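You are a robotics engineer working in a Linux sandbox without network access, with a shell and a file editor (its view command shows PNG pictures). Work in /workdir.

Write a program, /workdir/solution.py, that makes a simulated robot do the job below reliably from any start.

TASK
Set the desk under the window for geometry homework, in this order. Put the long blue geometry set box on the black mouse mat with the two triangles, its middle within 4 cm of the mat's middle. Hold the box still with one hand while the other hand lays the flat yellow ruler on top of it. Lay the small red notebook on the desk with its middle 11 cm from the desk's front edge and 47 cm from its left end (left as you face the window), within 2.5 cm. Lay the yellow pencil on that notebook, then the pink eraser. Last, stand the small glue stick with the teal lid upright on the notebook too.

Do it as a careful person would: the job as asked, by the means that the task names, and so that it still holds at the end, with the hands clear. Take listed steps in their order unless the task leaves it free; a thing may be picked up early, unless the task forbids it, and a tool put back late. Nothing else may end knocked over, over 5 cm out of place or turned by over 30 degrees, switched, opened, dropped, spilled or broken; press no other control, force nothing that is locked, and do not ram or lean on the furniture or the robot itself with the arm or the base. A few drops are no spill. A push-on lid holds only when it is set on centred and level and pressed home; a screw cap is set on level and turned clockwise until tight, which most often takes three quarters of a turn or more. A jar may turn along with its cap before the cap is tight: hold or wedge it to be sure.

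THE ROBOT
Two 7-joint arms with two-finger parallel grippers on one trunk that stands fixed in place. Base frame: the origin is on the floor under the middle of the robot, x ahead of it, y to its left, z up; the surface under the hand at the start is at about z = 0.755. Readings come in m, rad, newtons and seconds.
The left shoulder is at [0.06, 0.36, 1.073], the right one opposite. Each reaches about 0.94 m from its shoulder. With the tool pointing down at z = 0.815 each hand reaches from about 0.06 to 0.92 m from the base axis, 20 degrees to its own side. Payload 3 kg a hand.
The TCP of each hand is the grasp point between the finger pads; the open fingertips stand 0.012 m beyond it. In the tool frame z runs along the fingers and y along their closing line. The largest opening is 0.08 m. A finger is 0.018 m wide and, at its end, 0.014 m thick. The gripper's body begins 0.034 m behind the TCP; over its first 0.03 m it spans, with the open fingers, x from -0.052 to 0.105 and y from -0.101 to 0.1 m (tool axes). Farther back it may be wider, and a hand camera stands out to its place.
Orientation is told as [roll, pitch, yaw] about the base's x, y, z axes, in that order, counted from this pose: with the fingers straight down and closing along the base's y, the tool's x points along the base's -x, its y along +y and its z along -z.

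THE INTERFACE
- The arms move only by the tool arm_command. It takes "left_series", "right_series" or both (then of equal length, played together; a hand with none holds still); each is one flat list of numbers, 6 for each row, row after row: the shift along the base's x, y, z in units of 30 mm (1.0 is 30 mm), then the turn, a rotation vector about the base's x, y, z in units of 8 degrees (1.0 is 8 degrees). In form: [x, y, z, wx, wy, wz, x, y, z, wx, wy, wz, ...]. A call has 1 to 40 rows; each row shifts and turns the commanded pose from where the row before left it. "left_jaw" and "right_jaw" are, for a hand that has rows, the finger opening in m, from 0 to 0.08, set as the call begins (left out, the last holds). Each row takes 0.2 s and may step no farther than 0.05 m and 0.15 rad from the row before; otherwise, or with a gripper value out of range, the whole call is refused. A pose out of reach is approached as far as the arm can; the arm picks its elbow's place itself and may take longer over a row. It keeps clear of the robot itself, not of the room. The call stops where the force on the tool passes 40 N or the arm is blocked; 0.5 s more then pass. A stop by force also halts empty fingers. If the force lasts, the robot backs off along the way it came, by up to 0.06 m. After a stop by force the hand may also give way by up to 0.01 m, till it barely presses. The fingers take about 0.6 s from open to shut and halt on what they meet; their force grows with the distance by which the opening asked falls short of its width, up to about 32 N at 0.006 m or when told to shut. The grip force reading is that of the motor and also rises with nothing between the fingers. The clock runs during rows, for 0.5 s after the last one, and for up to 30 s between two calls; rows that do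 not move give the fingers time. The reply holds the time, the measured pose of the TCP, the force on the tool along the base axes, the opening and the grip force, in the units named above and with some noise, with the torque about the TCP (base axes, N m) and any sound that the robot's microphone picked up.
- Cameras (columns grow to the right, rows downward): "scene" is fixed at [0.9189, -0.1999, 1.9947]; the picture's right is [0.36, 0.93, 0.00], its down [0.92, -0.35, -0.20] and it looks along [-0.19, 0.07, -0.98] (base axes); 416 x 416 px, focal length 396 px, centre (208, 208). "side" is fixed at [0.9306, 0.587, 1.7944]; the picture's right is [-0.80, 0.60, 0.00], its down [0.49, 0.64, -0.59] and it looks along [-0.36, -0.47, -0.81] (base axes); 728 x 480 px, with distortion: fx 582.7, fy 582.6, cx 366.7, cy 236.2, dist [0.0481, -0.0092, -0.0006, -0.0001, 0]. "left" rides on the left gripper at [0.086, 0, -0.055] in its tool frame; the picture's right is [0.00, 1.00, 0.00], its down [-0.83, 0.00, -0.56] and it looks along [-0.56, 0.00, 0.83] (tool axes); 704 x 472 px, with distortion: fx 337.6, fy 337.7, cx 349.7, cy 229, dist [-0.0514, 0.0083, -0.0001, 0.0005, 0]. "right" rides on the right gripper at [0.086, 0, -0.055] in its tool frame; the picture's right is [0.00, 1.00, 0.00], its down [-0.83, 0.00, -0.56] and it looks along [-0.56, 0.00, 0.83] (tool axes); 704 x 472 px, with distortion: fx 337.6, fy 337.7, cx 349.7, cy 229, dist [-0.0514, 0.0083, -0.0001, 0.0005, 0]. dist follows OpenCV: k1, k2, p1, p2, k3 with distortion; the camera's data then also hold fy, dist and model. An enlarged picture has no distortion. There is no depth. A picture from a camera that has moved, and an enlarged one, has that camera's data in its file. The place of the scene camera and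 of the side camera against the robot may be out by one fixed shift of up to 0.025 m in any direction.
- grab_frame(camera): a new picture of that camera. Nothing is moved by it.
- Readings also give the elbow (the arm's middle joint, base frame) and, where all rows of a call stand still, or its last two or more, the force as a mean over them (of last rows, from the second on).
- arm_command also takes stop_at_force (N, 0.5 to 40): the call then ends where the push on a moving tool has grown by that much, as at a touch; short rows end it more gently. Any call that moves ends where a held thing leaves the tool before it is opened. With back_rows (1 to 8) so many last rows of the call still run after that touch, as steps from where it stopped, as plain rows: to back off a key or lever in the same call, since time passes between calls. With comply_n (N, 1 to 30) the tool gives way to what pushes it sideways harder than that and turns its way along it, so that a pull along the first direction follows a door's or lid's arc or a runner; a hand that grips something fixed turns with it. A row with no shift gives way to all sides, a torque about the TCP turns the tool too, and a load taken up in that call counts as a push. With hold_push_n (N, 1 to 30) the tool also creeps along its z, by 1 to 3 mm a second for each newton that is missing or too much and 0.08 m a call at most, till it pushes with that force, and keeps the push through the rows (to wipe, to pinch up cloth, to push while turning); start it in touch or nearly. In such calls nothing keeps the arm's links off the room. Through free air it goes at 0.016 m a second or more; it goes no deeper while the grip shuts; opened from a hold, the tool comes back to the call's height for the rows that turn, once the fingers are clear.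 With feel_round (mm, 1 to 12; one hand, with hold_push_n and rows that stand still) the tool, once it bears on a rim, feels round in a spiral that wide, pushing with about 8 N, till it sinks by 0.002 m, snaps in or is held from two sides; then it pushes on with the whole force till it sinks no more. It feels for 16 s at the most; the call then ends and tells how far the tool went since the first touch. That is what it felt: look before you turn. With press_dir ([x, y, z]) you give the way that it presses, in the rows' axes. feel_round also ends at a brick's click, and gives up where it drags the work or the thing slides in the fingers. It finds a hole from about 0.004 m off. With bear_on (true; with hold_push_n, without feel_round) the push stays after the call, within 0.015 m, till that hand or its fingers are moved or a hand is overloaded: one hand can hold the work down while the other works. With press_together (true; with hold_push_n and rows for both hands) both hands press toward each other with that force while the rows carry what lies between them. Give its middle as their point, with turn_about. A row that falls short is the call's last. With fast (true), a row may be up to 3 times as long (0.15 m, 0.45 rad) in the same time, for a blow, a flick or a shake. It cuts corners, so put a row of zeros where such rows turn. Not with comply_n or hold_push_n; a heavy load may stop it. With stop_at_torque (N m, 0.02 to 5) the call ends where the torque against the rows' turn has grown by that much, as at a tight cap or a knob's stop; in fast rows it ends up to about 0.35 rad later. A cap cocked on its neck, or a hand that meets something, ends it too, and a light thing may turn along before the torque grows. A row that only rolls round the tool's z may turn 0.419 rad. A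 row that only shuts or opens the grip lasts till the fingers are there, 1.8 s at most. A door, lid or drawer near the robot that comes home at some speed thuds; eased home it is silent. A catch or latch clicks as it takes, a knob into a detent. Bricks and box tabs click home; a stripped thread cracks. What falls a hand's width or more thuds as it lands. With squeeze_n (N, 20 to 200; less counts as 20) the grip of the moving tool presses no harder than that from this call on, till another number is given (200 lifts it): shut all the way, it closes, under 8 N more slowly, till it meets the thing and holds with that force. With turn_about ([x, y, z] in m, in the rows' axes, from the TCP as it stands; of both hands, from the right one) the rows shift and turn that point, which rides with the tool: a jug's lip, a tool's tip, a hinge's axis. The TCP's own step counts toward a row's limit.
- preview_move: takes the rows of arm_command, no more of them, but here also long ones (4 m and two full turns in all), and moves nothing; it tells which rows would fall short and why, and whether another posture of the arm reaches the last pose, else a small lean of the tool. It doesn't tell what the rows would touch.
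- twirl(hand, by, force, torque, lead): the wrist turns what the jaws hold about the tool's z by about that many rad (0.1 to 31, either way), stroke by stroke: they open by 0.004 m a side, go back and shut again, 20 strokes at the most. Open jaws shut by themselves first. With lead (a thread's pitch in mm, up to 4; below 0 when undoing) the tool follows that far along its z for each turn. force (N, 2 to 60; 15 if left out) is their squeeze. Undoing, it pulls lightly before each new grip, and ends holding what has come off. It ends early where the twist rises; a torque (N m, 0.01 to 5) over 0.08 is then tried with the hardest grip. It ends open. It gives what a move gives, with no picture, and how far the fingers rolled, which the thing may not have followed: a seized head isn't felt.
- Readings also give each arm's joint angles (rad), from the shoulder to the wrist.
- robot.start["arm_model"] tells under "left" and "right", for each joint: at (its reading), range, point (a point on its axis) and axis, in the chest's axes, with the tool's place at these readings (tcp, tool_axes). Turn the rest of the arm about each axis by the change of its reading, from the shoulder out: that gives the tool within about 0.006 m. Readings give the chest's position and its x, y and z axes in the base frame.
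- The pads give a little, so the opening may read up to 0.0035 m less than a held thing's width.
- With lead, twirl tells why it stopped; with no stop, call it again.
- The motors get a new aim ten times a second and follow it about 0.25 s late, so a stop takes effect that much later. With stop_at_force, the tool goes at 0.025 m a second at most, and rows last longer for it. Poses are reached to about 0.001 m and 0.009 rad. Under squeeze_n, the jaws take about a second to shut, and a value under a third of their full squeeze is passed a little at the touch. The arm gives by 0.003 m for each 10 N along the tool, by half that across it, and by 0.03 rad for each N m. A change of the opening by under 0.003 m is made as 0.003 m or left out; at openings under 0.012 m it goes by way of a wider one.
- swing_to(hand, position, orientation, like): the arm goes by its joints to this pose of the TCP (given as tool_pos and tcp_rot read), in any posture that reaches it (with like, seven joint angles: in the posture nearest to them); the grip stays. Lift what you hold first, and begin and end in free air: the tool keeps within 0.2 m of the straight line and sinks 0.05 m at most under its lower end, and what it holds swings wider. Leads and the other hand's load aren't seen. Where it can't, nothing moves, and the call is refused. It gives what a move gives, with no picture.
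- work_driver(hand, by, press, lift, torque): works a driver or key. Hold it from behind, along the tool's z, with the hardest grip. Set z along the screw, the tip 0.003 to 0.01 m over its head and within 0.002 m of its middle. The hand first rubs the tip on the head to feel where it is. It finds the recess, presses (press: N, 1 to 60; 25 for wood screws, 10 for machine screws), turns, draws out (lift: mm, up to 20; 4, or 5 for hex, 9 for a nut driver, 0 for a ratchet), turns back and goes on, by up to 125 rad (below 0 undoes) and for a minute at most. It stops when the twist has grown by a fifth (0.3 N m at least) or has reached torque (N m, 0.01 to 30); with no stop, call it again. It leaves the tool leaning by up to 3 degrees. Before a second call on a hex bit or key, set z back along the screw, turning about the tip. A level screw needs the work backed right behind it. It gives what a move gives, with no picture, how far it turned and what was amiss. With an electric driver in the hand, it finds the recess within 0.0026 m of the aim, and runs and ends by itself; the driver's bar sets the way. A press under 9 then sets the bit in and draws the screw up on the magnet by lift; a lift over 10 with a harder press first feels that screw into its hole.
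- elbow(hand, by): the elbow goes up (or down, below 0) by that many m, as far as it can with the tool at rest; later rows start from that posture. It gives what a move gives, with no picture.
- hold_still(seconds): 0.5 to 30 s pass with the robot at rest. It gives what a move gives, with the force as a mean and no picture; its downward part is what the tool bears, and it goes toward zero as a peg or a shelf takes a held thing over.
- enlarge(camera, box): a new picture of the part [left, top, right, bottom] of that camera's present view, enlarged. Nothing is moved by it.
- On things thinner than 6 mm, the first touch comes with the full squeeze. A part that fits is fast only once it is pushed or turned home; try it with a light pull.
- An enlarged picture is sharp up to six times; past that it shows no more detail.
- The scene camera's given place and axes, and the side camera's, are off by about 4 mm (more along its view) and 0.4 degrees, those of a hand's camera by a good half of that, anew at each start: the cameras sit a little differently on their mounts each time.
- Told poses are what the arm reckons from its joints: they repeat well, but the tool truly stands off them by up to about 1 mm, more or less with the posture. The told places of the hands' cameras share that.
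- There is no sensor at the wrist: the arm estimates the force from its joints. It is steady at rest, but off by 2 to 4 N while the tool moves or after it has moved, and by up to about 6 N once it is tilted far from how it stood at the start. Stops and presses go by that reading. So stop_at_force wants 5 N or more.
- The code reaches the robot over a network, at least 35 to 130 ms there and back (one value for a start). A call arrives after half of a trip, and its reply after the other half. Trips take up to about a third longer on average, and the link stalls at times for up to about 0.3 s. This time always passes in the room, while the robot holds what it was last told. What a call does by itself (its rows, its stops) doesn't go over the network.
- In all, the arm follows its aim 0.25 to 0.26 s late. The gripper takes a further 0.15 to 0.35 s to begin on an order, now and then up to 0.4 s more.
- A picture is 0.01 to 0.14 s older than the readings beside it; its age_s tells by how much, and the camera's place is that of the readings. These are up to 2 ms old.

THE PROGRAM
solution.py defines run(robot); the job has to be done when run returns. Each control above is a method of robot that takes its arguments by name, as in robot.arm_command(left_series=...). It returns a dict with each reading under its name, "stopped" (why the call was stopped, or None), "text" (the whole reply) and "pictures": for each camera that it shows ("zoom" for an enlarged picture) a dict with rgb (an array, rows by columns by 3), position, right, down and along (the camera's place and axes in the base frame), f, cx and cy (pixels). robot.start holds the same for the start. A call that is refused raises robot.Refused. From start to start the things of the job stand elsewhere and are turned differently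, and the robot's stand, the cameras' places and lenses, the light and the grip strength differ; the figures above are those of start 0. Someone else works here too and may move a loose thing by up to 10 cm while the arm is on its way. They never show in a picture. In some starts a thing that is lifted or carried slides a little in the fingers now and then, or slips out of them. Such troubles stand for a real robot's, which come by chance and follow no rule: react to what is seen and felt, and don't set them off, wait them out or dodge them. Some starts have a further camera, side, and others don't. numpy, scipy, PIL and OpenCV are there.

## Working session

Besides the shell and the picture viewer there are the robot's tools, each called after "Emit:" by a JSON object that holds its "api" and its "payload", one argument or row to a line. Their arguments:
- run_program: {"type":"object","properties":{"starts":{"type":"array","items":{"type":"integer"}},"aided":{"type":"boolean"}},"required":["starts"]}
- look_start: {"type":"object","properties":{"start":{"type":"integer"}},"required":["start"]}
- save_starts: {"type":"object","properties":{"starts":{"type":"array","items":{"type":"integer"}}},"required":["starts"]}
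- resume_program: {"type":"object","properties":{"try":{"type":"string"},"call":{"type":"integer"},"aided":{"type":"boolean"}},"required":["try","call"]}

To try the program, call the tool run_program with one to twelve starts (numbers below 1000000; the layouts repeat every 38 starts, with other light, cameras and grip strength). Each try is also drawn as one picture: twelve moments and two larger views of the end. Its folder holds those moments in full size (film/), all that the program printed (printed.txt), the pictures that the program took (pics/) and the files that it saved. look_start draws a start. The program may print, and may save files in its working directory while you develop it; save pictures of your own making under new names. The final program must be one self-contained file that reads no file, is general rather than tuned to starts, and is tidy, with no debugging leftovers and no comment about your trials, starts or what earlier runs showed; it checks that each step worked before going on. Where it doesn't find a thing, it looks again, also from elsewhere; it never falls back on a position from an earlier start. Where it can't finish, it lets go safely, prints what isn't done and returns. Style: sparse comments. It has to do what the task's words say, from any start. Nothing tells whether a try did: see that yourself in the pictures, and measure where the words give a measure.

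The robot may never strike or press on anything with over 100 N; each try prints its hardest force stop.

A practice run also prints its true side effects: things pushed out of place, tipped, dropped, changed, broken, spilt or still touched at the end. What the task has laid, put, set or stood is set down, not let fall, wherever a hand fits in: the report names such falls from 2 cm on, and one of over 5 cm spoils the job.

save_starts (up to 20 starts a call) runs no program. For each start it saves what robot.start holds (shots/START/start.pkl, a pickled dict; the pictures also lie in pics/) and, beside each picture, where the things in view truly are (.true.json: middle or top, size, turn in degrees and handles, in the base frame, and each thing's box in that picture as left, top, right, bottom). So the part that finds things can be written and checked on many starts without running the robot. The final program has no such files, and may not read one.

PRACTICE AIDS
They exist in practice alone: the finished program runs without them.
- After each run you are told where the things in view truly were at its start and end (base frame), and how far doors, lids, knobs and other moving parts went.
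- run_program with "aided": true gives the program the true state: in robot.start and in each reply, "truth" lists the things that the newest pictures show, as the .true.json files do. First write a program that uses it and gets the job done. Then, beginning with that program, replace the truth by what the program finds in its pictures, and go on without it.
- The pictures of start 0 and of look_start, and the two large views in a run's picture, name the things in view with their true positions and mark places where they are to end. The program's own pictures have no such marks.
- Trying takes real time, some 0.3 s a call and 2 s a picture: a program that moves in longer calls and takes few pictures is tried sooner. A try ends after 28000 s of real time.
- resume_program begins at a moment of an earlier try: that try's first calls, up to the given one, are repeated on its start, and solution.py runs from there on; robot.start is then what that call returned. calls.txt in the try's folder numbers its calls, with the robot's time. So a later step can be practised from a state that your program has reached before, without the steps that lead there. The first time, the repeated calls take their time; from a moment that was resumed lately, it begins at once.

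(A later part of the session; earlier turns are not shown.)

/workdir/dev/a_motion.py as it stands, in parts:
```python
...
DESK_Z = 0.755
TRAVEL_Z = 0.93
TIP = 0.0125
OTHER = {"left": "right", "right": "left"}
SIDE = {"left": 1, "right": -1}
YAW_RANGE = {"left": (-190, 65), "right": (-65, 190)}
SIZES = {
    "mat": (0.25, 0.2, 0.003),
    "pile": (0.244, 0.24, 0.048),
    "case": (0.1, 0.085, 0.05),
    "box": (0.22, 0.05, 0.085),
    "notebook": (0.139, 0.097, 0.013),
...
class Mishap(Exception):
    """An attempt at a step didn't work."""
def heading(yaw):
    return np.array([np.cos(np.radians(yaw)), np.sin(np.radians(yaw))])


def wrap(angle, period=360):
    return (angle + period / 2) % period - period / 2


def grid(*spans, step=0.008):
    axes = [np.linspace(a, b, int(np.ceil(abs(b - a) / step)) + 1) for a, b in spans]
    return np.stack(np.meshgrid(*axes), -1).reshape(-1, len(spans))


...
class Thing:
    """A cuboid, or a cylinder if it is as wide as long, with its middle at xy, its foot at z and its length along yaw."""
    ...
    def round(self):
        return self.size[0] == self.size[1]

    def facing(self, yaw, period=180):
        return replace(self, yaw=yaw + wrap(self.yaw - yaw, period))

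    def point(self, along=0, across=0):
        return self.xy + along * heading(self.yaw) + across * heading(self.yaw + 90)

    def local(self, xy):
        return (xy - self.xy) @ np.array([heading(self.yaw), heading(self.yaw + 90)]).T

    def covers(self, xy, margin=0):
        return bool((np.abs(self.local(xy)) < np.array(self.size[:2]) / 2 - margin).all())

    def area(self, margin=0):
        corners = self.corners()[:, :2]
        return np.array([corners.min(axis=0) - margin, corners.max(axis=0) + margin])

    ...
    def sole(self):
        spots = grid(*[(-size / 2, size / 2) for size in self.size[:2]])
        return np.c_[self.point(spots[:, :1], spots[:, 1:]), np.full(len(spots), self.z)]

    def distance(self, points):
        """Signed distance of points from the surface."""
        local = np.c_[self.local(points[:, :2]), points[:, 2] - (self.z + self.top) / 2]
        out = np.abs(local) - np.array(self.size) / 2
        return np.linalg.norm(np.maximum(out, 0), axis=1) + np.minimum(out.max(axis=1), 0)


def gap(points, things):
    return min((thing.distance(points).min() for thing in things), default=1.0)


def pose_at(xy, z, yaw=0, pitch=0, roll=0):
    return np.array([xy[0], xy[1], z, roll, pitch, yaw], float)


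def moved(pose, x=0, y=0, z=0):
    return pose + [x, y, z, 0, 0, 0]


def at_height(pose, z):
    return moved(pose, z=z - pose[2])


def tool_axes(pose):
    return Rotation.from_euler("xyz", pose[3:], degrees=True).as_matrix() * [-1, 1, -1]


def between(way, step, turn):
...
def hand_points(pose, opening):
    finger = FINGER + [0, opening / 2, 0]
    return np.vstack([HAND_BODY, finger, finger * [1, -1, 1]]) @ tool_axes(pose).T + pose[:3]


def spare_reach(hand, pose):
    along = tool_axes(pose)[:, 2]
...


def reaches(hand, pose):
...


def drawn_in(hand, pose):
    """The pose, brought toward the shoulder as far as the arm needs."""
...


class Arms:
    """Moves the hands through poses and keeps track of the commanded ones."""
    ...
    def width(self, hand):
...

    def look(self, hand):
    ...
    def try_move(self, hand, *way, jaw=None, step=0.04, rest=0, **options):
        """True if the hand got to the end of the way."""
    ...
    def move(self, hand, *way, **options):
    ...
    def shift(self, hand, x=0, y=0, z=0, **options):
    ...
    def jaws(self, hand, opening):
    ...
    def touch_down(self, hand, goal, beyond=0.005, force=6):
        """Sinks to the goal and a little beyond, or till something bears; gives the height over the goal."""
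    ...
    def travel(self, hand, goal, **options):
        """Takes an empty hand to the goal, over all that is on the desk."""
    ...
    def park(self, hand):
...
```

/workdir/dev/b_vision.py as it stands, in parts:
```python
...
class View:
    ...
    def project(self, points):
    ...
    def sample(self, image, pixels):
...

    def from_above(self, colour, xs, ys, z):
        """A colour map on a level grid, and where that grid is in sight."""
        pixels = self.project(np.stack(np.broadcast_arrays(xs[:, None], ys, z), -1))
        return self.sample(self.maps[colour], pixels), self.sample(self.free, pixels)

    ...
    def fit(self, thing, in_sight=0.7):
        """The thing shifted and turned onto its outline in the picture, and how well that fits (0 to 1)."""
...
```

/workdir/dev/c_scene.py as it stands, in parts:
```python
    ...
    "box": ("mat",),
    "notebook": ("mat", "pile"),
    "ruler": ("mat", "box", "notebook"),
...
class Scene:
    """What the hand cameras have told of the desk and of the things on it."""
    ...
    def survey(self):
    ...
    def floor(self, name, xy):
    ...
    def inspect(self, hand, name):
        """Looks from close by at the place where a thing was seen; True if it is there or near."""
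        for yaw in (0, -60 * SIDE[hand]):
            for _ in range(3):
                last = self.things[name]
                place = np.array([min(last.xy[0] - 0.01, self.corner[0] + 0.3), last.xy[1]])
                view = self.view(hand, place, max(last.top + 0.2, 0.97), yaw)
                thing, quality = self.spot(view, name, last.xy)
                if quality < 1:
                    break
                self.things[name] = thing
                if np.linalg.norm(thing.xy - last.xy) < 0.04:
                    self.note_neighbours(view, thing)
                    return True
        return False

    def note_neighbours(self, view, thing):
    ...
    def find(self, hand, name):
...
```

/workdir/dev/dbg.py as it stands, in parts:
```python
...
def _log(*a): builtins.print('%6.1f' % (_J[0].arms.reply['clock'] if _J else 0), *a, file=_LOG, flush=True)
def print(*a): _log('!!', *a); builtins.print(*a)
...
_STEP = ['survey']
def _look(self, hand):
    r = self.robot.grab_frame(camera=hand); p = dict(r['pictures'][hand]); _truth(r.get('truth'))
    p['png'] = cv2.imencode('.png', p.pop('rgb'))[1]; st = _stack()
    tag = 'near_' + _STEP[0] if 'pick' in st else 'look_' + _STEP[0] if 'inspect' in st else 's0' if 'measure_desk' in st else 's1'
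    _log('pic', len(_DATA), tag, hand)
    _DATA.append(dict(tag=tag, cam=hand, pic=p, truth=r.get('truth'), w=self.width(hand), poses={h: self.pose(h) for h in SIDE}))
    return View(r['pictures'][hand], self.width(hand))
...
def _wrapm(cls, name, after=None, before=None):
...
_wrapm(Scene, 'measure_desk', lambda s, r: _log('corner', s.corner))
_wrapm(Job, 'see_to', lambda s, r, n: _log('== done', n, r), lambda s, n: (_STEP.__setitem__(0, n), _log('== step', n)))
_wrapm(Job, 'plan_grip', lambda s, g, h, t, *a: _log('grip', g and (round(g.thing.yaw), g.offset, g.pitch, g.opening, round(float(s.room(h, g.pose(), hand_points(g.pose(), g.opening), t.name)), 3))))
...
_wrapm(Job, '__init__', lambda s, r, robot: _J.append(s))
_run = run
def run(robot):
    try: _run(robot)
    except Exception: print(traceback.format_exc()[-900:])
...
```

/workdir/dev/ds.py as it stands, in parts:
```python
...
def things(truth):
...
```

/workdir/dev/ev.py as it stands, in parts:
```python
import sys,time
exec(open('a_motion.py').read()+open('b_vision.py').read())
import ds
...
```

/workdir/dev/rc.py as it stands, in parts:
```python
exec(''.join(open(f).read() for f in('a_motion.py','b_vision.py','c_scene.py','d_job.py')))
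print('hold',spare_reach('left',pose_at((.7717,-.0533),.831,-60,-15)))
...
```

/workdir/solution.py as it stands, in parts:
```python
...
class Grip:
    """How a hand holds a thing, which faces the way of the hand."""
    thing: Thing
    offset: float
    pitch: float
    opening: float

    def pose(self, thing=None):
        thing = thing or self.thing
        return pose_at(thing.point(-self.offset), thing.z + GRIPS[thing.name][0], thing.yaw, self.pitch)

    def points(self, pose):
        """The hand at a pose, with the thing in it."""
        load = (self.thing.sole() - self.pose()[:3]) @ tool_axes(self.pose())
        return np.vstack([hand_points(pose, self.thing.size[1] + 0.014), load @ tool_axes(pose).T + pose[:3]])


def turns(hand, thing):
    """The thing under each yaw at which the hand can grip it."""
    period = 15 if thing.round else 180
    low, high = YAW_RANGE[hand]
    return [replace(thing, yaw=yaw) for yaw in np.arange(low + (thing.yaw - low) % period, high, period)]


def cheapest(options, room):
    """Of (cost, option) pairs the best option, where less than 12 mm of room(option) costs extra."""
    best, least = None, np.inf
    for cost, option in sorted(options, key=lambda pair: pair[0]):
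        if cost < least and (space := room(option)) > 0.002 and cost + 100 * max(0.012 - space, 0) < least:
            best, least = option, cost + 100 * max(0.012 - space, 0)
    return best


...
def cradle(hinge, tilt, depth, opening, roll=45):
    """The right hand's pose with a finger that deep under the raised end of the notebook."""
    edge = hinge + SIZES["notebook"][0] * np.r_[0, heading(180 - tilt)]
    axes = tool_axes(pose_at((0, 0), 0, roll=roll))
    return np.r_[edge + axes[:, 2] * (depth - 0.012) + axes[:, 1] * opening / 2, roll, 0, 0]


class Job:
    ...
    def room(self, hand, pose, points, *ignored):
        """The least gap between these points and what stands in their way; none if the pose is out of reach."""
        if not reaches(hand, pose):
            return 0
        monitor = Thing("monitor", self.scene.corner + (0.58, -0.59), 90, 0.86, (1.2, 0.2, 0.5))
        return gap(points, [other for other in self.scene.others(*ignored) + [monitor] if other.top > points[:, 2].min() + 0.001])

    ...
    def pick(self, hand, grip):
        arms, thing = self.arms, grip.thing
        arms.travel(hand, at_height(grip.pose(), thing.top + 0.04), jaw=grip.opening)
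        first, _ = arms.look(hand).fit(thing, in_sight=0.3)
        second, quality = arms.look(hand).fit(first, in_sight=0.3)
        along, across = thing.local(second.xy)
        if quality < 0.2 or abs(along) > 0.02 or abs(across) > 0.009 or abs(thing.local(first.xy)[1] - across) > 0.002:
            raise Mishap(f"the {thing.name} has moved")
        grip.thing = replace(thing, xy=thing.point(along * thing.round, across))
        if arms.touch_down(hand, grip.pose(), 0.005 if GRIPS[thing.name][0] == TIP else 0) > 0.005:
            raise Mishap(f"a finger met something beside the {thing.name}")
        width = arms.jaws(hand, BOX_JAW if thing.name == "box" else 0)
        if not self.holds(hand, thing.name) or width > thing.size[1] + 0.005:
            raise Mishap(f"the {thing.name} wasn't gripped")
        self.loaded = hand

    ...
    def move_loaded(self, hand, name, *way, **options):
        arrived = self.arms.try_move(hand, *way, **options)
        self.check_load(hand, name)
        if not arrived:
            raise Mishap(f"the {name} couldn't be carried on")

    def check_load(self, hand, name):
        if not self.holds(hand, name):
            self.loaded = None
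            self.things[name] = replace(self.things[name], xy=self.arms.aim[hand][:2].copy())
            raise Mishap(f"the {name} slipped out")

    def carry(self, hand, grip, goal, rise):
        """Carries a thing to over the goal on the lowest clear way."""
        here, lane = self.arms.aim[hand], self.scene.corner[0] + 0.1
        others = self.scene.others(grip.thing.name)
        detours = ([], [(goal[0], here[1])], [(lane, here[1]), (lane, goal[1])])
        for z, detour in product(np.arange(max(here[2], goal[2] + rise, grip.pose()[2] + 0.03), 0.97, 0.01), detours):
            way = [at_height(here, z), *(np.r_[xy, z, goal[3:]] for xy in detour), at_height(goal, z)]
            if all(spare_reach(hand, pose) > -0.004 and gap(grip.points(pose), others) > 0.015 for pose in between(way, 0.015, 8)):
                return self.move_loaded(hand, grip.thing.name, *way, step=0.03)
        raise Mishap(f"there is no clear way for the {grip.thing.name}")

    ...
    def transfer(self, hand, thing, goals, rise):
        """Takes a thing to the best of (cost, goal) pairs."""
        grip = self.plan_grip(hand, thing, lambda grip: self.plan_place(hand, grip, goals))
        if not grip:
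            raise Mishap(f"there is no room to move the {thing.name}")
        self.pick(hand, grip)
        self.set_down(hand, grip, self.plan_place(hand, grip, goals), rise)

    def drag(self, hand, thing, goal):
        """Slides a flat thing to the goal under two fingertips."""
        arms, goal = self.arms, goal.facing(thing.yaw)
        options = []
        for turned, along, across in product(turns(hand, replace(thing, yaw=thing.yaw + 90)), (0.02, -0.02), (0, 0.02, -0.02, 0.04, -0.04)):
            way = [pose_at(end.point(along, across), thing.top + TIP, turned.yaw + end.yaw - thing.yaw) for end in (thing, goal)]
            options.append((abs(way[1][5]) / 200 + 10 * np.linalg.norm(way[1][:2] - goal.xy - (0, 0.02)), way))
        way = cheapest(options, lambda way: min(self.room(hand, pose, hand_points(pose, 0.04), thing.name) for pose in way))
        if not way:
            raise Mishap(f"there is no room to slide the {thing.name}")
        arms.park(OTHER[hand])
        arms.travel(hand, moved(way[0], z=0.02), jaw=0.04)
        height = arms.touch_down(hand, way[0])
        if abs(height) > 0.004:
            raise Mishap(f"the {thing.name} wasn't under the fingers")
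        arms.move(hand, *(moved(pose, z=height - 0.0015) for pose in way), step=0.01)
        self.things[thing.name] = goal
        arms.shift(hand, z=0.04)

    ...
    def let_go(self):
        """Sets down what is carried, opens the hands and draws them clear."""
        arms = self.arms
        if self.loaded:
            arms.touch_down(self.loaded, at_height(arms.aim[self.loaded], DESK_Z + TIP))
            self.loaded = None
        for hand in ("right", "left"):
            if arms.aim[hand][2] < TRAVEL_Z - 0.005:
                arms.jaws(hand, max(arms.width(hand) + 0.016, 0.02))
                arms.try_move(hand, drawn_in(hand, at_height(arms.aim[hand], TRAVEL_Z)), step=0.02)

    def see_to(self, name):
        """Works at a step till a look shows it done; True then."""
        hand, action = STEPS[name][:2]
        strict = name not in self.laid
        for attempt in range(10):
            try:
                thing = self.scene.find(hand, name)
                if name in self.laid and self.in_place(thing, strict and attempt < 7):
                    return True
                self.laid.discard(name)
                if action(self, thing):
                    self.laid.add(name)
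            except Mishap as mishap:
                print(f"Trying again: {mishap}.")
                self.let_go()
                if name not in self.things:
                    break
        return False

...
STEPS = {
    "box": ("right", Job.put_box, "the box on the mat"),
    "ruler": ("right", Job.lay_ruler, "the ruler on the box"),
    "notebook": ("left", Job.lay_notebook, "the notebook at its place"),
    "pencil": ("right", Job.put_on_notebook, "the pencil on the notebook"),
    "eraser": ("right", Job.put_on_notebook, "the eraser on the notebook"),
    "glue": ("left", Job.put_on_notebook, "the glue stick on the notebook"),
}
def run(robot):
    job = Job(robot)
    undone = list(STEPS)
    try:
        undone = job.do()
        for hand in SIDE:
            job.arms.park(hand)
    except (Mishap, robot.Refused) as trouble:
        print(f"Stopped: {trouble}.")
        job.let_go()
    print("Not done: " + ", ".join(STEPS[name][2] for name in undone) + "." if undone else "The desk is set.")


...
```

View /workdir/dev/m.png

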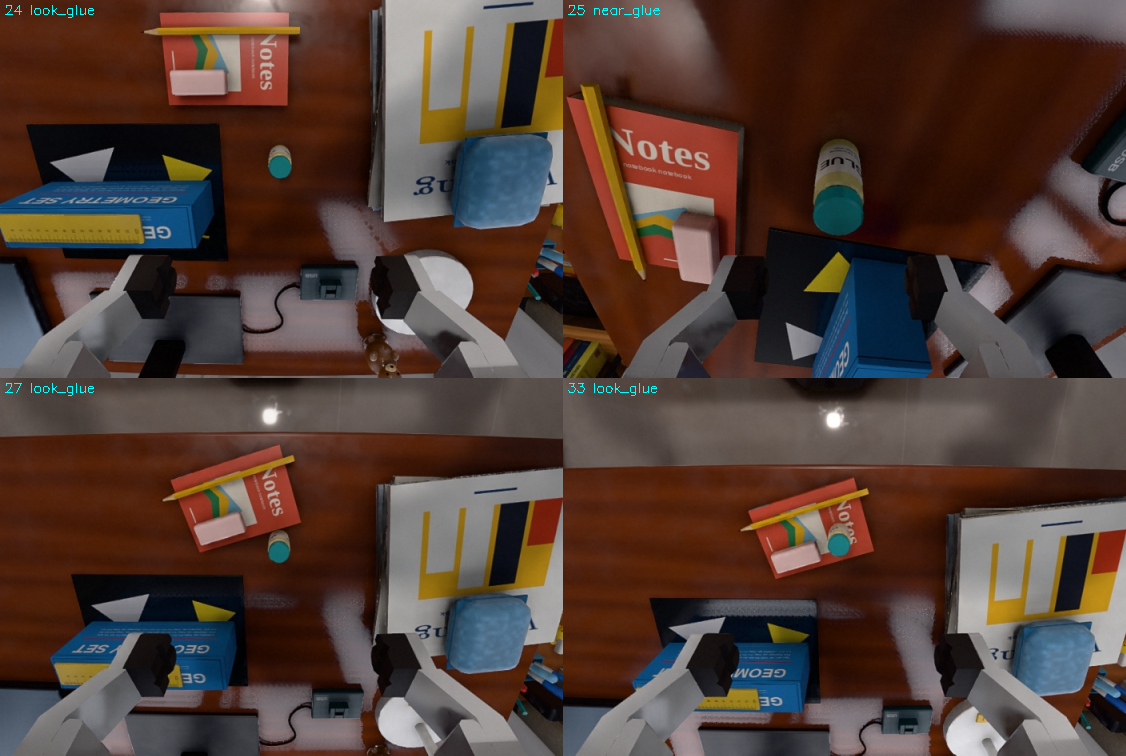

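```bash
cd /workdir/dev && cp d_job.py d_job_v1.py && cat > d_job.py <<'E'


# For each thing: how high over its foot it is gripped, the offsets along it, and the openings to come with.
GRIPS = {
    "box": (0.065, (0, 0.02, -0.02, 0.04, -0.04), (0.08, 0.066)),
    "ruler": (TIP, (0.025, 0.035, 0.015, 0.045, 0.005), (0.052, 0.047, 0.042)),
    "pencil": (TIP, (0, 0.015, -0.015, 0.03, -0.03, 0.045, -0.045), (0.026, 0.021, 0.016)),
    "eraser": (TIP + 0.003, (0, 0.012, -0.012), (0.044, 0.04, 0.035)),
    "glue": (0.036, (0,), (0.056, 0.044, 0.036)),
}
# The box is a carton, so the fingers close only to just under its width.
BOX_JAW = 0.047
NOTEBOOK_PLACE = (0.11, -0.47)
# Along the notebook to the left, and across it toward the robot.
SPOTS = {"pencil": (0, 0.027), "eraser": (-0.028, -0.016), "glue": (0.036, -0.012)}
MOST_TRIES = 12


@dataclass
class Grip:
    """How a hand holds a thing, which faces the way of the hand."""
    hand: str
    thing: Thing
    offset: float
    pitch: float
    opening: float

    def pose(self, thing=None):
        thing = thing or self.thing
        return pose_at(thing.point(-self.offset), thing.z + GRIPS[thing.name][0], thing.yaw, self.pitch)

    def points(self, pose):
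        """The hand at a pose, with the thing in it."""
        load = (self.thing.sole() - self.pose()[:3]) @ tool_axes(self.pose())
        return np.vstack([hand_points(pose, self.thing.size[1] + 0.014), load @ tool_axes(pose).T + pose[:3]])


def turns(hand, thing):
    """The thing under each yaw at which the hand can grip it."""
    period = 15 if thing.round else 180
    low, high = YAW_RANGE[hand]
    return [replace(thing, yaw=yaw) for yaw in np.arange(low + (thing.yaw - low) % period, high, period)]


def cheapest(options, room):
    """Of (cost, option) pairs the best option, where less than 12 mm of room(option) costs extra."""
    best, least = None, np.inf
    for cost, option in sorted(options, key=lambda pair: pair[0]):
        if cost >= least:
            break
        space = room(option)
        cost += 100 * max(0.012 - space, 0)
        if space > 0.002 and cost < least:
            best, least = option, cost
    return best


def hold_pose(box):
    box = box.facing(90)
    return pose_at(box.point(0.093), box.top - 0.012, box.yaw - 180, -15)


def cradle(hinge, tilt, depth, opening, roll=45):
    """The right hand's pose with a finger that deep under the raised end of the notebook."""
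    edge = hinge + SIZES["notebook"][0] * np.r_[0, heading(180 - tilt)]
    axes = tool_axes(pose_at((0, 0), 0, roll=roll))
    return np.r_[edge + axes[:, 2] * (depth - 0.012) + axes[:, 1] * opening / 2, roll, 0, 0]


class Handling:
    """Picks things up, carries, sets down and slides them."""

    def __init__(self, robot):
        self.arms = Arms(robot)
        self.scene = Scene(self.arms)
        self.things = self.scene.things
        self.loaded = None
        self.held_width = 0
        self.balked = []

    def room(self, hand, pose, points, *ignored):
        """The least gap between these points and what stands in their way; none if the pose is out of reach."""
        if not reaches(hand, pose):
            return 0
        monitor = Thing("monitor", self.scene.corner + (0.58, -0.59), 90, 0.86, (1.2, 0.2, 0.5))
        others = self.scene.others(*ignored) + [monitor]
        return gap(points, [other for other in others if other.top > points[:, 2].min() + 0.001])

    def plan_grip(self, hand, thing, usable=bool):
        _, offsets, openings = GRIPS[thing.name]
        # On the box, a fingertip has to find the top beside the thing.
        openings = openings[-1:] if thing.z > DESK_Z + 0.06 else openings
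        options = []
        for turned, offset, opening, pitch in product(turns(hand, thing), offsets, openings, (0, -10, 10)):
            grip = Grip(hand, turned, offset, pitch, opening)
            balks = sum(np.linalg.norm(grip.pose()[:2] - xy) < 0.008 for xy in self.balked)
            cost = 0.05 * offsets.index(offset) + abs(pitch) / 20 + abs(turned.yaw + 80 * SIDE[hand]) / 400
            options.append((cost + balks, grip))

        def room(grip):
            space = self.room(hand, grip.pose(), hand_points(grip.pose(), grip.opening))
            return space if space > 0 and usable(grip) else 0

        return cheapest(options, room)

    def plan_place(self, grip, goals):
        options = [(cost + abs(turned.yaw + 90 * SIDE[grip.hand]) / 400, turned)
                   for cost, goal in goals for turned in turns(grip.hand, goal)]
        return cheapest(options, lambda goal: self.room(grip.hand, grip.pose(goal), grip.points(grip.pose(goal)), goal.name))

    def pick(self, grip):
        arms, hand, thing = self.arms, grip.hand, grip.thing
        arms.park(OTHER[hand])
        arms.travel(hand, at_height(grip.pose(), thing.top + 0.04), jaw=grip.opening)
        first, _ = arms.look(hand).fit(thing, in_sight=0.3)
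        second, quality = arms.look(hand).fit(first, in_sight=0.3)
        along, across = thing.local(second.xy)
        if quality < 0.2 or abs(along) > 0.02 or abs(across) > 0.009 or abs(thing.local(first.xy)[1] - across) > 0.002:
            raise Mishap(f"the {thing.name} has moved")
        grip.thing = replace(thing, xy=thing.point(along * thing.round, across))
        flat = GRIPS[thing.name][0] == TIP
        if arms.touch_down(hand, grip.pose(), 0.005 * flat) > (0.005 if flat else 0.008):
            self.balked.append(grip.pose()[:2])
            raise Mishap(f"a finger met something beside the {thing.name}")
        self.clasp(hand, thing.name, thing.size[1])
        self.loaded = hand

    def clasp(self, hand, name, width):
        jaw = BOX_JAW if name == "box" else 0
        reading = self.arms.jaws(hand, jaw)
        if not max(jaw + 0.001, width / 2) < reading < width + 0.005:
            raise Mishap(f"the {name} wasn't gripped")
        return reading

    def check_load(self, hand, name):
        if self.arms.width(hand) < self.held_width - 0.0017 or "left the tool" in str(self.arms.reply["stopped"]):
            self.loaded = None
            self.things[name] = replace(self.things[name], xy=self.arms.aim[hand][:2].copy())
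            raise Mishap(f"the {name} slipped out")

    def move_loaded(self, hand, name, *way, **options):
        self.held_width = self.arms.width(hand)
        arrived = self.arms.try_move(hand, *way, **options)
        self.check_load(hand, name)
        if not arrived:
            raise Mishap(f"the {name} couldn't be carried on")

    def carry(self, grip, goal, rise):
        """Carries a thing to over the goal on the lowest clear way."""
        hand, name = grip.hand, grip.thing.name
        here, lane, others = self.arms.aim[hand], self.scene.corner[0] + 0.1, self.scene.others(name)
        detours = ([], [(goal[0], here[1])], [(lane, here[1]), (lane, goal[1])])
        lowest = max(here[2], goal[2] + rise, grip.pose()[2] + 0.025)
        for z, detour in product(np.arange(lowest, 0.99, 0.01), detours):
            way = [at_height(here, z), *(np.r_[xy, z, goal[3:]] for xy in detour), at_height(goal, z)]
            if all(spare_reach(hand, pose) > -0.004 and gap(grip.points(pose), others) > 0.012
                   for pose in between(way, 0.015, 8)):
                return self.move_loaded(hand, name, *way, step=0.015 if grip.thing.round else 0.03)
        raise Mishap(f"there is no clear way for the {name}")

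    def check_before_edge(self, grip, goal, rise):
        """Halts the glue stick short of the notebook to see that it hasn't sunk in the fingers."""
        way = np.linspace([*grip.thing.xy, DESK_Z], [*goal.xy, DESK_Z], 60)
        short = way[self.things["notebook"].distance(way) > 0.018]
        if not len(short):
            return
        self.carry(grip, grip.pose(replace(goal, xy=short[-1, :2])), rise)
        view, hand = self.arms.look(grip.hand), self.arms.aim[grip.hand]
        flank = np.r_[hand[:2] - 0.012 * heading(hand[5]), hand[2]]
        if view.shows("teal", np.linspace(flank + (0, 0, 0.006), flank - (0, 0, 0.012), 9)).max() > 0.5:
            self.things["glue"] = replace(grip.thing, xy=hand[:2].copy())
            raise Mishap("the glue has sunk in the fingers")

    def set_down(self, grip, goal, rise):
        arms, hand, pose = self.arms, grip.hand, grip.pose(goal)
        self.carry(grip, pose, rise)
        if arms.touch_down(hand, pose) > 0.004:
            self.check_load(hand, goal.name)
            arms.touch_down(hand, pose, force=8)
        self.check_load(hand, goal.name)
        self.things[goal.name] = goal
        self.release(hand)

    def release(self, hand):
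        self.arms.jaws(hand, max(self.arms.width(hand) + 0.016, 0.02))
        self.loaded = None
        self.arms.shift(hand, *-0.055 * tool_axes(self.arms.aim[hand])[:, 2], step=0.02)

    def transfer(self, hands, thing, goals, rise):
        """Takes a thing to the best of (cost, goal) pairs; False if none of the hands has room for it."""
        for hand in hands:
            grip = self.plan_grip(hand, thing, lambda grip: self.plan_place(grip, goals))
            if grip:
                goal = self.plan_place(grip, goals)
                self.pick(grip)
                if thing.name == "glue" and goal.z > thing.z:
                    self.check_before_edge(grip, goal, rise)
                self.set_down(grip, goal, rise)
                return True
        return False

    def drag(self, hand, thing, goal):
        """Slides a flat thing to the goal under two fingertips; False if they have no room."""
        arms, goal = self.arms, goal.facing(thing.yaw)
        acrosses = (0, 0.02, -0.02, 0.04, -0.04) if thing.name == "notebook" else (0,)
        options = []
        for turned, (along, opening), across in product(turns(hand, replace(thing, yaw=thing.yaw + 90)),
                                                        ((0.02, 0.04), (-0.02, 0.04), (0.04, 0.02), (-0.04, 0.02)), acrosses):
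            way = [pose_at(end.point(along, across), thing.top + TIP, turned.yaw + end.yaw - thing.yaw) for end in (thing, goal)]
            options.append((abs(way[1][5]) / 200 + 10 * np.linalg.norm(way[1][:2] - goal.xy - (0, 0.02)), (way, opening)))
        plan = cheapest(options, lambda plan: min(self.room(hand, pose, hand_points(pose, plan[1]), thing.name) for pose in plan[0]))
        if not plan:
            return False
        way, opening = plan
        arms.park(OTHER[hand])
        arms.travel(hand, moved(way[0], z=0.02), jaw=opening)
        height = arms.touch_down(hand, way[0])
        if abs(height) > 0.004:
            raise Mishap(f"the {thing.name} wasn't under the fingers")
        arms.move(hand, *(moved(pose, z=height - 0.0015) for pose in way), step=0.01)
        self.things[thing.name] = goal
        arms.shift(hand, z=0.04)
        return True

    def let_go(self):
        """Sets down what is carried, opens the hands and draws them clear."""
        arms = self.arms
        if self.loaded:
            arms.touch_down(self.loaded, at_height(arms.aim[self.loaded], DESK_Z + TIP))
            self.loaded = None
        for hand in ("right", "left"):
            if arms.aim[hand][2] < TRAVEL_Z - 0.005:
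                arms.jaws(hand, max(arms.width(hand) + 0.016, 0.02))
                back = moved(arms.aim[hand], *-0.04 * tool_axes(arms.aim[hand])[:, 2])
                arms.try_move(hand, back, drawn_in(hand, at_height(back, max(back[2], TRAVEL_Z))), step=0.02)


class Job(Handling):
    """The steps of the job. Each gives True when it has laid its thing, and False when it has only prepared for that."""

    def __init__(self, robot):
        super().__init__(robot)
        self.laid = set()
        self.passed = set()
        self.tries = dict.fromkeys(STEPS, 0)

    def hands(self, name):
        return STEPS[name][0], OTHER[STEPS[name][0]]

    def notebook_goal(self):
        return Thing("notebook", self.scene.corner + NOTEBOOK_PLACE, 90, DESK_Z, SIZES["notebook"])

    def free_places(self, thing, yaw):
        """(cost, goal) pairs on the bare front part of the desk, best with room for a hand all round."""
        corner, places = self.scene.corner, []
        taken = self.scene.others(thing.name) + [self.notebook_goal()]
        wanted = np.array([0.11 if max(thing.size[2], other.size[2]) > 0.04 else 0.035 for other in taken])
        for xy in corner + grid((0.05, 0.25), (-0.86, -0.38), step=0.02):
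            goal = replace(thing, xy=xy, yaw=yaw, z=DESK_Z)
            gaps = np.array([gap(goal.sole(), [other]) for other in taken])
            reach = spare_reach(self.hands(thing.name)[0], pose_at(xy, DESK_Z + TIP))
            if gaps.min() > 0.018 and goal.area()[0, 0] > corner[0] + 0.005 and reach > 0.03:
                places.append((5 * np.linalg.norm(xy - thing.xy) + 25 * np.maximum(wanted - gaps, 0).sum(), goal))
        return sorted(places, key=lambda pair: pair[0])

    def set_aside(self, thing):
        """Carries a thing to a free place, or else slides it there; True if either could be done."""
        self.laid.discard(thing.name)
        hands = self.hands(thing.name)
        if self.transfer(hands, thing, self.free_places(thing, 90)[:40], 0.025):
            return True
        others = [other for other in self.scene.others(thing.name) if other.top > thing.z + 0.001]
        least = min(gap(thing.sole(), others), 0.005) - 0.001
        for _, goal in self.free_places(thing, thing.yaw) if thing.name in ("ruler", "pencil") else ():
            if all(gap(replace(thing, xy=xy).sole(), others) > least for xy in np.linspace(thing.xy, goal.xy, 12)):
                if any(self.drag(hand, thing, goal) for hand in hands):
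                    return True
        return False

    def make_room(self, thing):
        """Frees a thing that can't be gripped where it is, by moving it or a neighbour."""
        neighbours = sorted((other for other in self.scene.others(thing.name) if other.name in GRIPS),
                            key=lambda other: gap(thing.sole(), [other]))
        if not self.set_aside(thing) and not any(self.move_away(other.name) for other in neighbours[:2]):
            raise Mishap(f"there is no room to move the {thing.name}")
        return False

    def move_away(self, name):
        return self.set_aside(self.scene.find(STEPS[name][0], name))

    def clear(self, place, names):
        """Moves one of the named things if it is in the way at that place; True then."""
        return any(name in self.things and gap(self.things[name].sole(), [place]) < 0.004 and self.move_away(name)
                   for name in names)

    def put_box(self, box):
        mat = self.things["mat"]
        if self.clear(mat, ("ruler", "pencil", "eraser", "glue")):
            return False
        goals = [(abs(yaw - 90) / 100 + 15 * back, replace(box, xy=mat.xy - (back, 0), yaw=yaw, z=mat.top))
                 for yaw, back in product(range(80, 135, 5), (0, 0.008, 0.016, 0.024))]
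        goals = [(cost, goal) for cost, goal in goals if self.suits_both_hands(goal, 0.007)]
        return self.transfer(["right"], box, goals, 0.03) or self.make_room(box)

    def suits_both_hands(self, box, margin=0):
        box = box.facing(90)
        hold, lay = hold_pose(box), pose_at(box.point(-0.05), box.top + 0.06, box.yaw)
        room = self.room("left", hold, hand_points(hold, 0.08), "box")
        return min(spare_reach("left", hold), spare_reach("right", lay), room) > margin

    def lay_ruler(self, ruler):
        arms, box = self.arms, self.things["box"].facing(90)
        grip = self.plan_grip("right", ruler)
        if not grip:
            return self.make_room(ruler)
        self.pick(grip)
        goal = replace(ruler, xy=box.point(min(-0.025, grip.offset - 0.04)), yaw=box.yaw, z=box.top)
        self.carry(grip, grip.pose(replace(goal, xy=box.xy + (-0.16, -0.14), z=DESK_Z)), 0.04)
        hold = hold_pose(box)
        back = -tool_axes(hold)[:, 2]
        arms.travel("left", moved(hold, *0.05 * back), jaw=0.08)
        arms.move("left", hold, step=0.003, stop_at_force=8)
        self.clasp("left", "box", box.size[1])
        self.set_down(grip, goal, 0.05)
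        arms.shift("right", x=-0.1, y=-0.15)
        self.release("left")
        return True

    def lay_notebook(self, notebook):
        goal = self.notebook_goal()
        if notebook.z < DESK_Z + 0.02:
            return self.drag("left", notebook, goal) or self.slide_without_glue()
        if self.clear(replace(goal, xy=goal.xy - (0, 0.01), size=(0.17, 0.11, 0.013)), SPOTS):
            return False
        # It is too wide for the jaws, so it is slid over the edge of the pile and taken by its faces.
        pile = self.things["pile"].facing(0, 90)
        ledge = replace(notebook, xy=pile.point(-0.045, -pile.size[1] / 2) + (0, 0.028), yaw=90)
        if np.linalg.norm(notebook.xy - ledge.xy) > 0.009 or abs(wrap(notebook.yaw - 90, 180)) > 5:
            if not self.drag("left", notebook, ledge):
                raise Mishap("there is no room to slide the notebook")
            return False
        self.scoop(notebook)
        self.lower_notebook(goal)
        return True

    def slide_without_glue(self):
        if not self.move_away("glue"):
            raise Mishap("there is no room to slide the notebook")
        return False

    def scoop(self, notebook):
        arms = self.arms
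        hinge = np.r_[notebook.facing(90).point(-notebook.size[0] / 2) + (0, notebook.size[0]), notebook.z]
        under = moved(cradle(hinge, 0, 0.024, 0.075), z=-0.004)
        arms.park("left")
        arms.travel("right", moved(under, y=-0.04), jaw=0.075, step=0.03)
        arms.move("right", under, step=0.005, stop_at_force=8)
        arms.move("right", *(cradle(hinge, tilt, 0.026, 0.075) for tilt in range(0, 46, 3)), step=0.01)
        arms.move("right", cradle(hinge, 45, 0.026, 0.013), step=0.003, jaw=0)
        self.clasp("right", "notebook", notebook.size[2])
        self.loaded = "right"

    def lower_notebook(self, goal):
        arms, length = self.arms, goal.size[0]
        # Its lower end creeps to the left while the upper one is let down.
        over = cradle(np.r_[goal.xy + (0, length / 2 - 0.024), DESK_Z], 45, 0.026, 0.013)
        raised = moved(arms.aim["right"], z=0.02)
        self.move_loaded("right", "notebook", raised, at_height(over, raised[2]), moved(over, z=0.025), step=0.02)
        height = over[2] + arms.touch_down("right", over, 0.012) - DESK_Z
        self.check_load("right", "notebook")
        run = height - goal.size[2] * np.sqrt(0.125)
        hinge = np.r_[over[:2] + (0, 2 * run - height), DESK_Z]
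        depth = length + 0.012 - run * np.sqrt(2)
        self.loaded = None
        self.things["notebook"] = goal
        arms.move("right", cradle(hinge, 38, depth, 0.06), jaw=0.06, step=0.004, rest=2)
        arms.move("right", *(cradle(hinge + (0, 0.004, 0), tilt, 0.023, 0.08, roll)
                             for tilt, roll in ((30, 45), (22, 45), (16, 42), (12, 38))), jaw=0.08, step=0.005)
        arms.shift("right", y=-0.028, step=0.004)
        arms.shift("right", y=-0.01, z=0.06, step=0.02)

    def put_on_notebook(self, thing):
        if thing.name != "glue" and "glue" in self.laid and self.move_away("glue"):
            return False
        notebook, best = self.things["notebook"].facing(90), np.array(SPOTS[thing.name])
        leeway = max((notebook.size[0] - thing.size[0]) / 2 - 0.008, 0)
        goals = [(20 * np.linalg.norm(spot - best), replace(thing, xy=notebook.point(*spot), yaw=notebook.yaw, z=notebook.top))
                 for spot in [best, *grid((-leeway, leeway), (-0.028, 0.028))]]
        rise = 0.04 if thing.name == "pencil" else 0.016
        return self.transfer(self.hands(thing.name), thing, goals, rise) or self.make_room(thing)

    def is_done(self, name):
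        """Whether a thing was laid and was last seen in its place. A step's first check is the stricter one."""
        if name not in self.laid or name not in self.things:
            return False
        thing, strict = self.things[name], name not in self.passed and self.tries[name] < MOST_TRIES - 4
        if name == "notebook":
            off = np.linalg.norm(thing.xy - self.notebook_goal().xy)
            return thing.z < DESK_Z + 0.002 and off < (0.008 if strict else 0.016)
        base = self.things[{"box": "mat", "ruler": "box"}.get(name, "notebook")]
        if name == "box":
            off = np.linalg.norm(thing.xy - base.xy)
            return off < 0.031 and self.suits_both_hands(thing) if strict else off < 0.036
        return abs(thing.z - base.top) < 0.004 and base.covers(thing.xy, 0.01 if strict else 0.006)

    def see_to(self, name):
        """Looks at a thing; True if its step is done, else it works at that step."""
        hand, action = STEPS[name][:2]
        try:
            thing = self.scene.find(hand, name)
            if self.is_done(name):
                self.passed.add(name)
                return True
            if self.undone()[0] == name:
                self.laid.discard(name)
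                self.passed.discard(name)
                if action(self, thing):
                    self.laid.add(name)
        except Mishap as mishap:
            print(f"Trying again: {mishap}.")
            self.let_go()
        self.tries[name] += 1 if name in self.things else 4
        return False

    def undone(self):
        return [name for name in STEPS if not self.is_done(name)]

    def do(self):
        """Works through the steps, going back to any that comes undone, and looks them all over at the end."""
        self.scene.survey()
        names = list(STEPS)
        pending = names
        while pending and self.tries[pending[0]] < MOST_TRIES:
            if self.see_to(pending[0]):
                pending = pending[1:]
            else:
                pending = names[min(map(names.index, self.undone() + pending[:1])):] + names


STEPS = {
    "box": ("right", Job.put_box, "the box on the mat"),
    "ruler": ("right", Job.lay_ruler, "the ruler on the box"),
    "notebook": ("left", Job.lay_notebook, "the notebook at its place"),
    "pencil": ("right", Job.put_on_notebook, "the pencil on the notebook"),
    "eraser": ("right", Job.put_on_notebook, "the eraser on the notebook"),
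    "glue": ("left", Job.put_on_notebook, "the glue stick on the notebook"),
}


def run(robot):
    job = Job(robot)
    try:
        job.do()
        for hand in SIDE:
            job.arms.park(hand)
    except (Mishap, robot.Refused) as trouble:
        print(f"Stopped: {trouble}.")
        job.let_go()
    undone = ", ".join(STEPS[name][2] for name in job.undone())
    print(f"Not done: {undone}." if undone else "The desk is set.")
E
python - <<'E'
s=open('b_vision.py').read()
s=s.replace('''    def from_above(self''','''    def shows(self, colour, points):
        return self.sample(self.maps[colour], self.project(points))

    def from_above(self''')
open('b_vision.py','w').write(s)
s=open('c_scene.py').read()
s=s.replace('''                    self.note_neighbours(view, thing)
                    return True''','''                    self.note_neighbours(view, thing)
                    if abs(self.floor(name, thing.xy) - thing.z) < 0.002:
                        return True''')
open('c_scene.py','w').write(s)
s=open('dbg.py').read()
s=s.replace('''_wrapm(Job, 'see_to', lambda s, r, n: _log('== done', n, r), lambda s, n: (_STEP.__setitem__(0, n), _log('== step', n)))''','''_wrapm(Job, 'see_to', lambda s, r, n: r and _log('== done', n), lambda s, n: (_STEP.__setitem__(0, n), _log('== step', n, s.tries[n])))
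for _n in ('set_aside', 'make_room'): _wrapm(Job, _n, None, lambda s, t, _n=_n: _log('!! ' + _n, t.name))''')
s=s.replace("'look_' + _STEP[0] if 'inspect' in st else","'look_' + _STEP[0] if 'inspect' in st else 'held' if 'check_before_edge' in st else")
s=s.replace("_run = run\n","#SAB\n_run = run\n")
open('dbg.py','w').write(s)
E
cat > mk.sh <<'E'
#!/bin/bash
cd /workdir/dev
if [ "$1" = final ]; then cat a_motion.py b_vision.py c_scene.py d_job.py > ../solution.py; else cat a_motion.py b_vision.py c_scene.py d_job.py dbg.py $1 > ../solution.py; fi
python -c "import ast;ast.parse(open('/workdir/solution.py').read())"; wc -l ../solution.py
E
./mk.sh
```

```text
1048 ../solution.py
```

Emit:
{"api": "run_program", "payload": {
  "starts": [8,9,11,12],
  "aided": true
}}

```text
start 8: the program ran to its end; ended at 858 s after 374 calls; force stops 0; side effects: none; picture: runs/012_start8/film.png
truly, at the start (base frame, m): geometry set box middle [0.788, -0.423, 0.797], turned -125.0 degrees; mouse mat middle [0.82, -0.07, 0.756], turned -90.0 degrees; ruler middle [0.579, -0.059, 0.756], turned -107.0 degrees; notebook middle [0.66, 0.368, 0.81], turned 1.0 degrees; window desk top [0.84, -0.05, 0.755], turned -90.0 degrees; pencil middle [0.659, -0.182, 0.758], turned -98.0 degrees; big pink eraser middle [0.751, -0.263, 0.764], turned 161.0 degrees; glue stick middle [0.76, 0.13, 0.78], turned -90.0 degrees; workbook middle [0.699, 0.363, 0.798], turned -83.0 degrees; workbook middle [0.697, 0.367, 0.789], turned -84.0 degrees; workbook middle [0.702, 0.362, 0.781], turned -90.0 degrees; earphone case middle [0.77, 0.365, 0.828], turned -85.0 degrees; workbook middle [0.7, 0.366, 0.774], turned -86.0 degrees; glue stick lid middle [0.76, 0.13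, 0.812], turned -90.0 degrees; workbook middle [0.703, 0.365, 0.767], turned -86.0 degrees; workbook middle [0.702, 0.363, 0.759], turned -83.0 degrees
truly, at the end (base frame, m): geometry set box middle [0.799, -0.071, 0.8], turned -85.0 degrees; mouse mat middle [0.82, -0.07, 0.756], turned -90.0 degrees; ruler middle [0.815, -0.086, 0.844], turned -88.0 degrees; notebook middle [0.644, 0.064, 0.762], turned -1.0 degrees; window desk top [0.84, -0.05, 0.755], turned -90.0 degrees; pencil middle [0.62, 0.058, 0.772], turned -90.0 degrees; big pink eraser middle [0.751, -0.263, 0.764], turned 161.0 degrees; glue stick middle [0.76, 0.13, 0.78], turned -90.0 degrees; pen middle [0.6, -0.51, 0.759], turned -90.0 degrees; workbook middle [0.699, 0.363, 0.798], turned -83.0 degrees; workbook middle [0.697, 0.367, 0.789], turned -84.0 degrees
truly, parts that move: desk lamp head turns from 0 (shut) to 50 (open) degrees: 0.1 at the start, 0.1 to 0.1 on the way, 0.1 at the end; monitor power key slides from 0 (shut) to 2 (open) mm: -0 at the start, -0 to -0 on the way, -0 at the end; grey laptop lid turns from 0 (shut) to 110 (open) degrees: -0 at the start, -0 to -0 on the way, -0 at the end; desk lamp key slides from 0 (shut) to 2 (open) mm: -0 at the start, -0 to -0 on the way, -0 at the end; hand fan rotor turns from 0 (shut) to 360 (open) degrees: -0 at the start, -0 to -0 on the way, -0 at the end
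Trying again: the box has moved.
Trying again: the box slipped out.
Trying again: the box has moved.
Trying again: the box slipped out.
Not done: the eraser on the notebook, the glue stick on the notebook.

start 9: the program ran to its end; ended at 361 s after 154 calls; force stops 0; side effects: none; picture: runs/012_start9/film.png
truly, at the start (base frame, m): geometry set box middle [0.693, -0.349, 0.797], turned -161.0 degrees; mouse mat middle [0.77, -0.12, 0.756], turned -90.0 degrees; ruler middle [0.538, -0.125, 0.756], turned -121.0 degrees; notebook middle [0.61, 0.318, 0.81], turned 1.0 degrees; window desk top [0.79, -0.1, 0.755], turned -90.0 degrees; pencil middle [0.62, -0.17, 0.758], turned -90.0 degrees; big pink eraser middle [0.692, -0.52, 0.764], turned 51.0 degrees; glue stick middle [0.71, 0.08, 0.78], turned -90.0 degrees; glue stick lid middle [0.71, 0.08, 0.812], turned -90.0 degrees; workbook middle [0.649, 0.313, 0.798], turned -83.0 degrees; earphone case middle [0.72, 0.315, 0.828], turned -85.0 degrees; workbook middle [0.647, 0.317, 0.789], turned -84.0 degrees; workbook middle [0.652, 0.313, 0.781], turned -90.0 degrees; workbook middle [0.65, 0.317, 0.774], turned -86.0 degrees; workbook middle [0.653, 0.315, 0.767], turned -86.0 degrees; workbook middle [0.652, 0.314, 0.759], turned -83.0 degrees
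truly, at the end (base frame, m): geometry set box middle [0.771, -0.122, 0.8], turned -89.0 degrees; mouse mat middle [0.77, -0.12, 0.756], turned -90.0 degrees; ruler middle [0.769, -0.145, 0.844], turned -90.0 degrees; notebook middle [0.592, 0.017, 0.762], turned 0.0 degrees; window desk top [0.79, -0.1, 0.755], turned -90.0 degrees; pencil middle [0.566, 0.012, 0.772], turned -90.0 degrees; big pink eraser middle [0.614, -0.014, 0.777], turned 90.0 degrees; glue stick middle [0.606, 0.05, 0.794], turned -101.0 degrees; pen middle [0.55, -0.56, 0.759], turned -90.0 degrees; workbook middle [0.649, 0.312, 0.798], turned -83.0 degrees; workbook middle [0.647, 0.317, 0.789], turned -84.0 degrees; workbook middle [0.652, 0.312, 0.781], turned -90.0 degrees; workbook middle [0.65, 0.316, 0.774], turned -86.0 degrees; workbook middle [0.653, 0.315, 0.767], turned -86.0 degrees; workbook middle [0.652, 0.314, 0.759], turned -83.0 degrees
truly, parts that move: desk lamp head turns from 0 (shut) to 50 (open) degrees: 0.1 at the start, 0.1 to 0.1 on the way, 0.1 at the end; monitor power key slides from 0 (shut) to 2 (open) mm: -0 at the start, -0 to -0 on the way, -0 at the end; grey laptop lid turns from 0 (shut) to 110 (open) degrees: -0 at the start, -0 to -0 on the way, -0 at the end; desk lamp key slides from 0 (shut) to 2 (open) mm: -0 at the start, -0 to -0 on the way, -0 at the end
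Trying again: the eraser has moved.
The desk is set.

start 11: the program ran to its end; ended at 364 s after 156 calls; force stops 1, the hardest at 40 N; side effects: none; picture: runs/012_start11/film.png
truly, at the start (base frame, m): geometry set box middle [0.6, -0.31, 0.797], turned -90.0 degrees; mouse mat middle [0.72, -0.07, 0.756], turned -90.0 degrees; ruler middle [0.57, -0.078, 0.756], turned 113.0 degrees; notebook middle [0.56, 0.368, 0.81], turned 1.0 degrees; window desk top [0.74, -0.05, 0.755], turned -90.0 degrees; pencil middle [0.519, -0.317, 0.758], turned -98.0 degrees; big pink eraser middle [0.573, -0.53, 0.764], turned 62.0 degrees; glue stick middle [0.66, 0.13, 0.78], turned -90.0 degrees; earphone case middle [0.67, 0.365, 0.828], turned -85.0 degrees; workbook middle [0.599, 0.363, 0.798], turned -83.0 degrees; workbook middle [0.597, 0.367, 0.789], turned -84.0 degrees; glue stick lid middle [0.66, 0.13, 0.812], turned -90.0 degrees; workbook middle [0.602, 0.363, 0.781], turned -90.0 degrees; workbook middle [0.6, 0.367, 0.774], turned -86.0 degrees; workbook middle [0.603, 0.365, 0.767], turned -86.0 degrees; workbook middle [0.602, 0.364, 0.759], turned -83.0 degrees
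truly, at the end (base frame, m): geometry set box middle [0.724, -0.069, 0.8], turned -90.0 degrees; mouse mat middle [0.72, -0.07, 0.756], turned -90.0 degrees; ruler middle [0.726, -0.093, 0.844], turned 90.0 degrees; notebook middle [0.544, 0.064, 0.762], turned 0.0 degrees; window desk top [0.74, -0.05, 0.755], turned -90.0 degrees; pencil middle [0.521, 0.06, 0.772], turned -90.0 degrees; big pink eraser middle [0.576, 0.034, 0.777], turned 90.0 degrees; glue stick middle [0.559, 0.103, 0.794], turned -103.0 degrees; pen middle [0.5, -0.51, 0.759], turned -90.0 degrees; workbook middle [0.599, 0.362, 0.798], turned -83.0 degrees; workbook middle [0.597, 0.367, 0.789], turned -84.0 degrees; workbook middle [0.602, 0.362, 0.781], turned -90.0 degrees; workbook middle [0.6, 0.366, 0.774], turned -86.0 degrees; workbook middle [0.603, 0.365, 0.767], turned -86.0 degrees; workbook middle [0.602, 0.364, 0.759], turned -83.0 degrees; earphone case middle [0.67, 0.365, 0.828], turned -85.0 degrees
truly, parts that move: desk lamp head turns from 0 (shut) to 50 (open) degrees: 0.1 at the start, 0.1 to 0.1 on the way, 0.1 at the end; monitor power key slides from 0 (shut) to 2 (open) mm: -0 at the start, -0 to -0 on the way, -0 at the end; grey laptop lid turns from 0 (shut) to 110 (open) degrees: -0 at the start, -0 to -0 on the way, -0 at the end; desk lamp key slides from 0 (shut) to 2 (open) mm: -0 at the start, -0 to -0 on the way, -0 at the end; hand fan rotor turns from 0 (shut) to 360 (open) degrees: -0 at the start, -0 to -0 on the way, -0 at the end
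Trying again: the left hand was stopped: stopped in row 3 (left hand): the force on the tool passed its limit at 40 N (the readings are from after the stop); the commanded pose is now the measured one.
The desk is set.

start 12: the program ran to its end; ended at 303 s after 130 calls; force stops 0; side effects: none; picture: runs/012_start12/film.png
truly, at the start (base frame, m): geometry set box middle [0.669, -0.312, 0.797], turned -161.0 degrees; mouse mat middle [0.77, -0.02, 0.756], turned -90.0 degrees; ruler middle [0.565, 0.008, 0.756], turned -8.0 degrees; notebook middle [0.61, 0.418, 0.81], turned 1.0 degrees; window desk top [0.79, 0.0, 0.755], turned -90.0 degrees; pencil middle [0.585, -0.141, 0.758], turned 90.0 degrees; big pink eraser middle [0.705, -0.47, 0.764], turned -46.0 degrees; glue stick middle [0.71, 0.18, 0.78], turned -90.0 degrees; glue stick lid middle [0.71, 0.18, 0.812], turned -90.0 degrees; workbook middle [0.649, 0.413, 0.798], turned -83.0 degrees; workbook middle [0.647, 0.417, 0.789], turned -84.0 degrees; workbook middle [0.652, 0.412, 0.781], turned -90.0 degrees; earphone case middle [0.72, 0.415, 0.828], turned -85.0 degrees; workbook middle [0.65, 0.416, 0.774], turned -86.0 degrees; workbook middle [0.653, 0.415, 0.767], turned -86.0 degrees; workbook middle [0.652, 0.413, 0.759], turned -83.0 degrees
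truly, at the end (base frame, m): geometry set box middle [0.771, -0.017, 0.8], turned -90.0 degrees; mouse mat middle [0.77, -0.02, 0.756], turned -90.0 degrees; ruler middle [0.77, -0.044, 0.844], turned 89.0 degrees; notebook middle [0.595, 0.122, 0.762], turned -1.0 degrees; window desk top [0.79, 0.0, 0.755], turned -90.0 degrees; pencil middle [0.568, 0.133, 0.772], turned 90.0 degrees; big pink eraser middle [0.621, 0.092, 0.777], turned -90.0 degrees; glue stick middle [0.605, 0.156, 0.794], turned -101.0 degrees; pen middle [0.55, -0.46, 0.759], turned -90.0 degrees; workbook middle [0.649, 0.412, 0.798], turned -83.0 degrees; workbook middle [0.647, 0.417, 0.789], turned -84.0 degrees; workbook middle [0.652, 0.412, 0.781], turned -90.0 degrees; workbook middle [0.65, 0.416, 0.774], turned -86.0 degrees; workbook middle [0.653, 0.415, 0.767], turned -86.0 degrees; workbook middle [0.652, 0.413, 0.759], turned -83.0 degrees; earphone case middle [0.72, 0.415, 0.828], turned -85.0 degrees
truly, parts that move: desk lamp head turns from 0 (shut) to 50 (open) degrees: 0.1 at the start, 0.1 to 0.1 on the way, 0.1 at the end; monitor power key slides from 0 (shut) to 2 (open) mm: -0 at the start, -0 to -0 on the way, -0 at the end; grey laptop lid turns from 0 (shut) to 110 (open) degrees: -0 at the start, -0 to -0 on the way, -0 at the end; desk lamp key slides from 0 (shut) to 2 (open) mm: -0 at the start, -0 to -0 on the way, -0 at the end; hand fan rotor turns from 0 (shut) to 360 (open) degrees: -0 at the start, -0 to -0 on the way, -0 at the end
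The desk is set.
```

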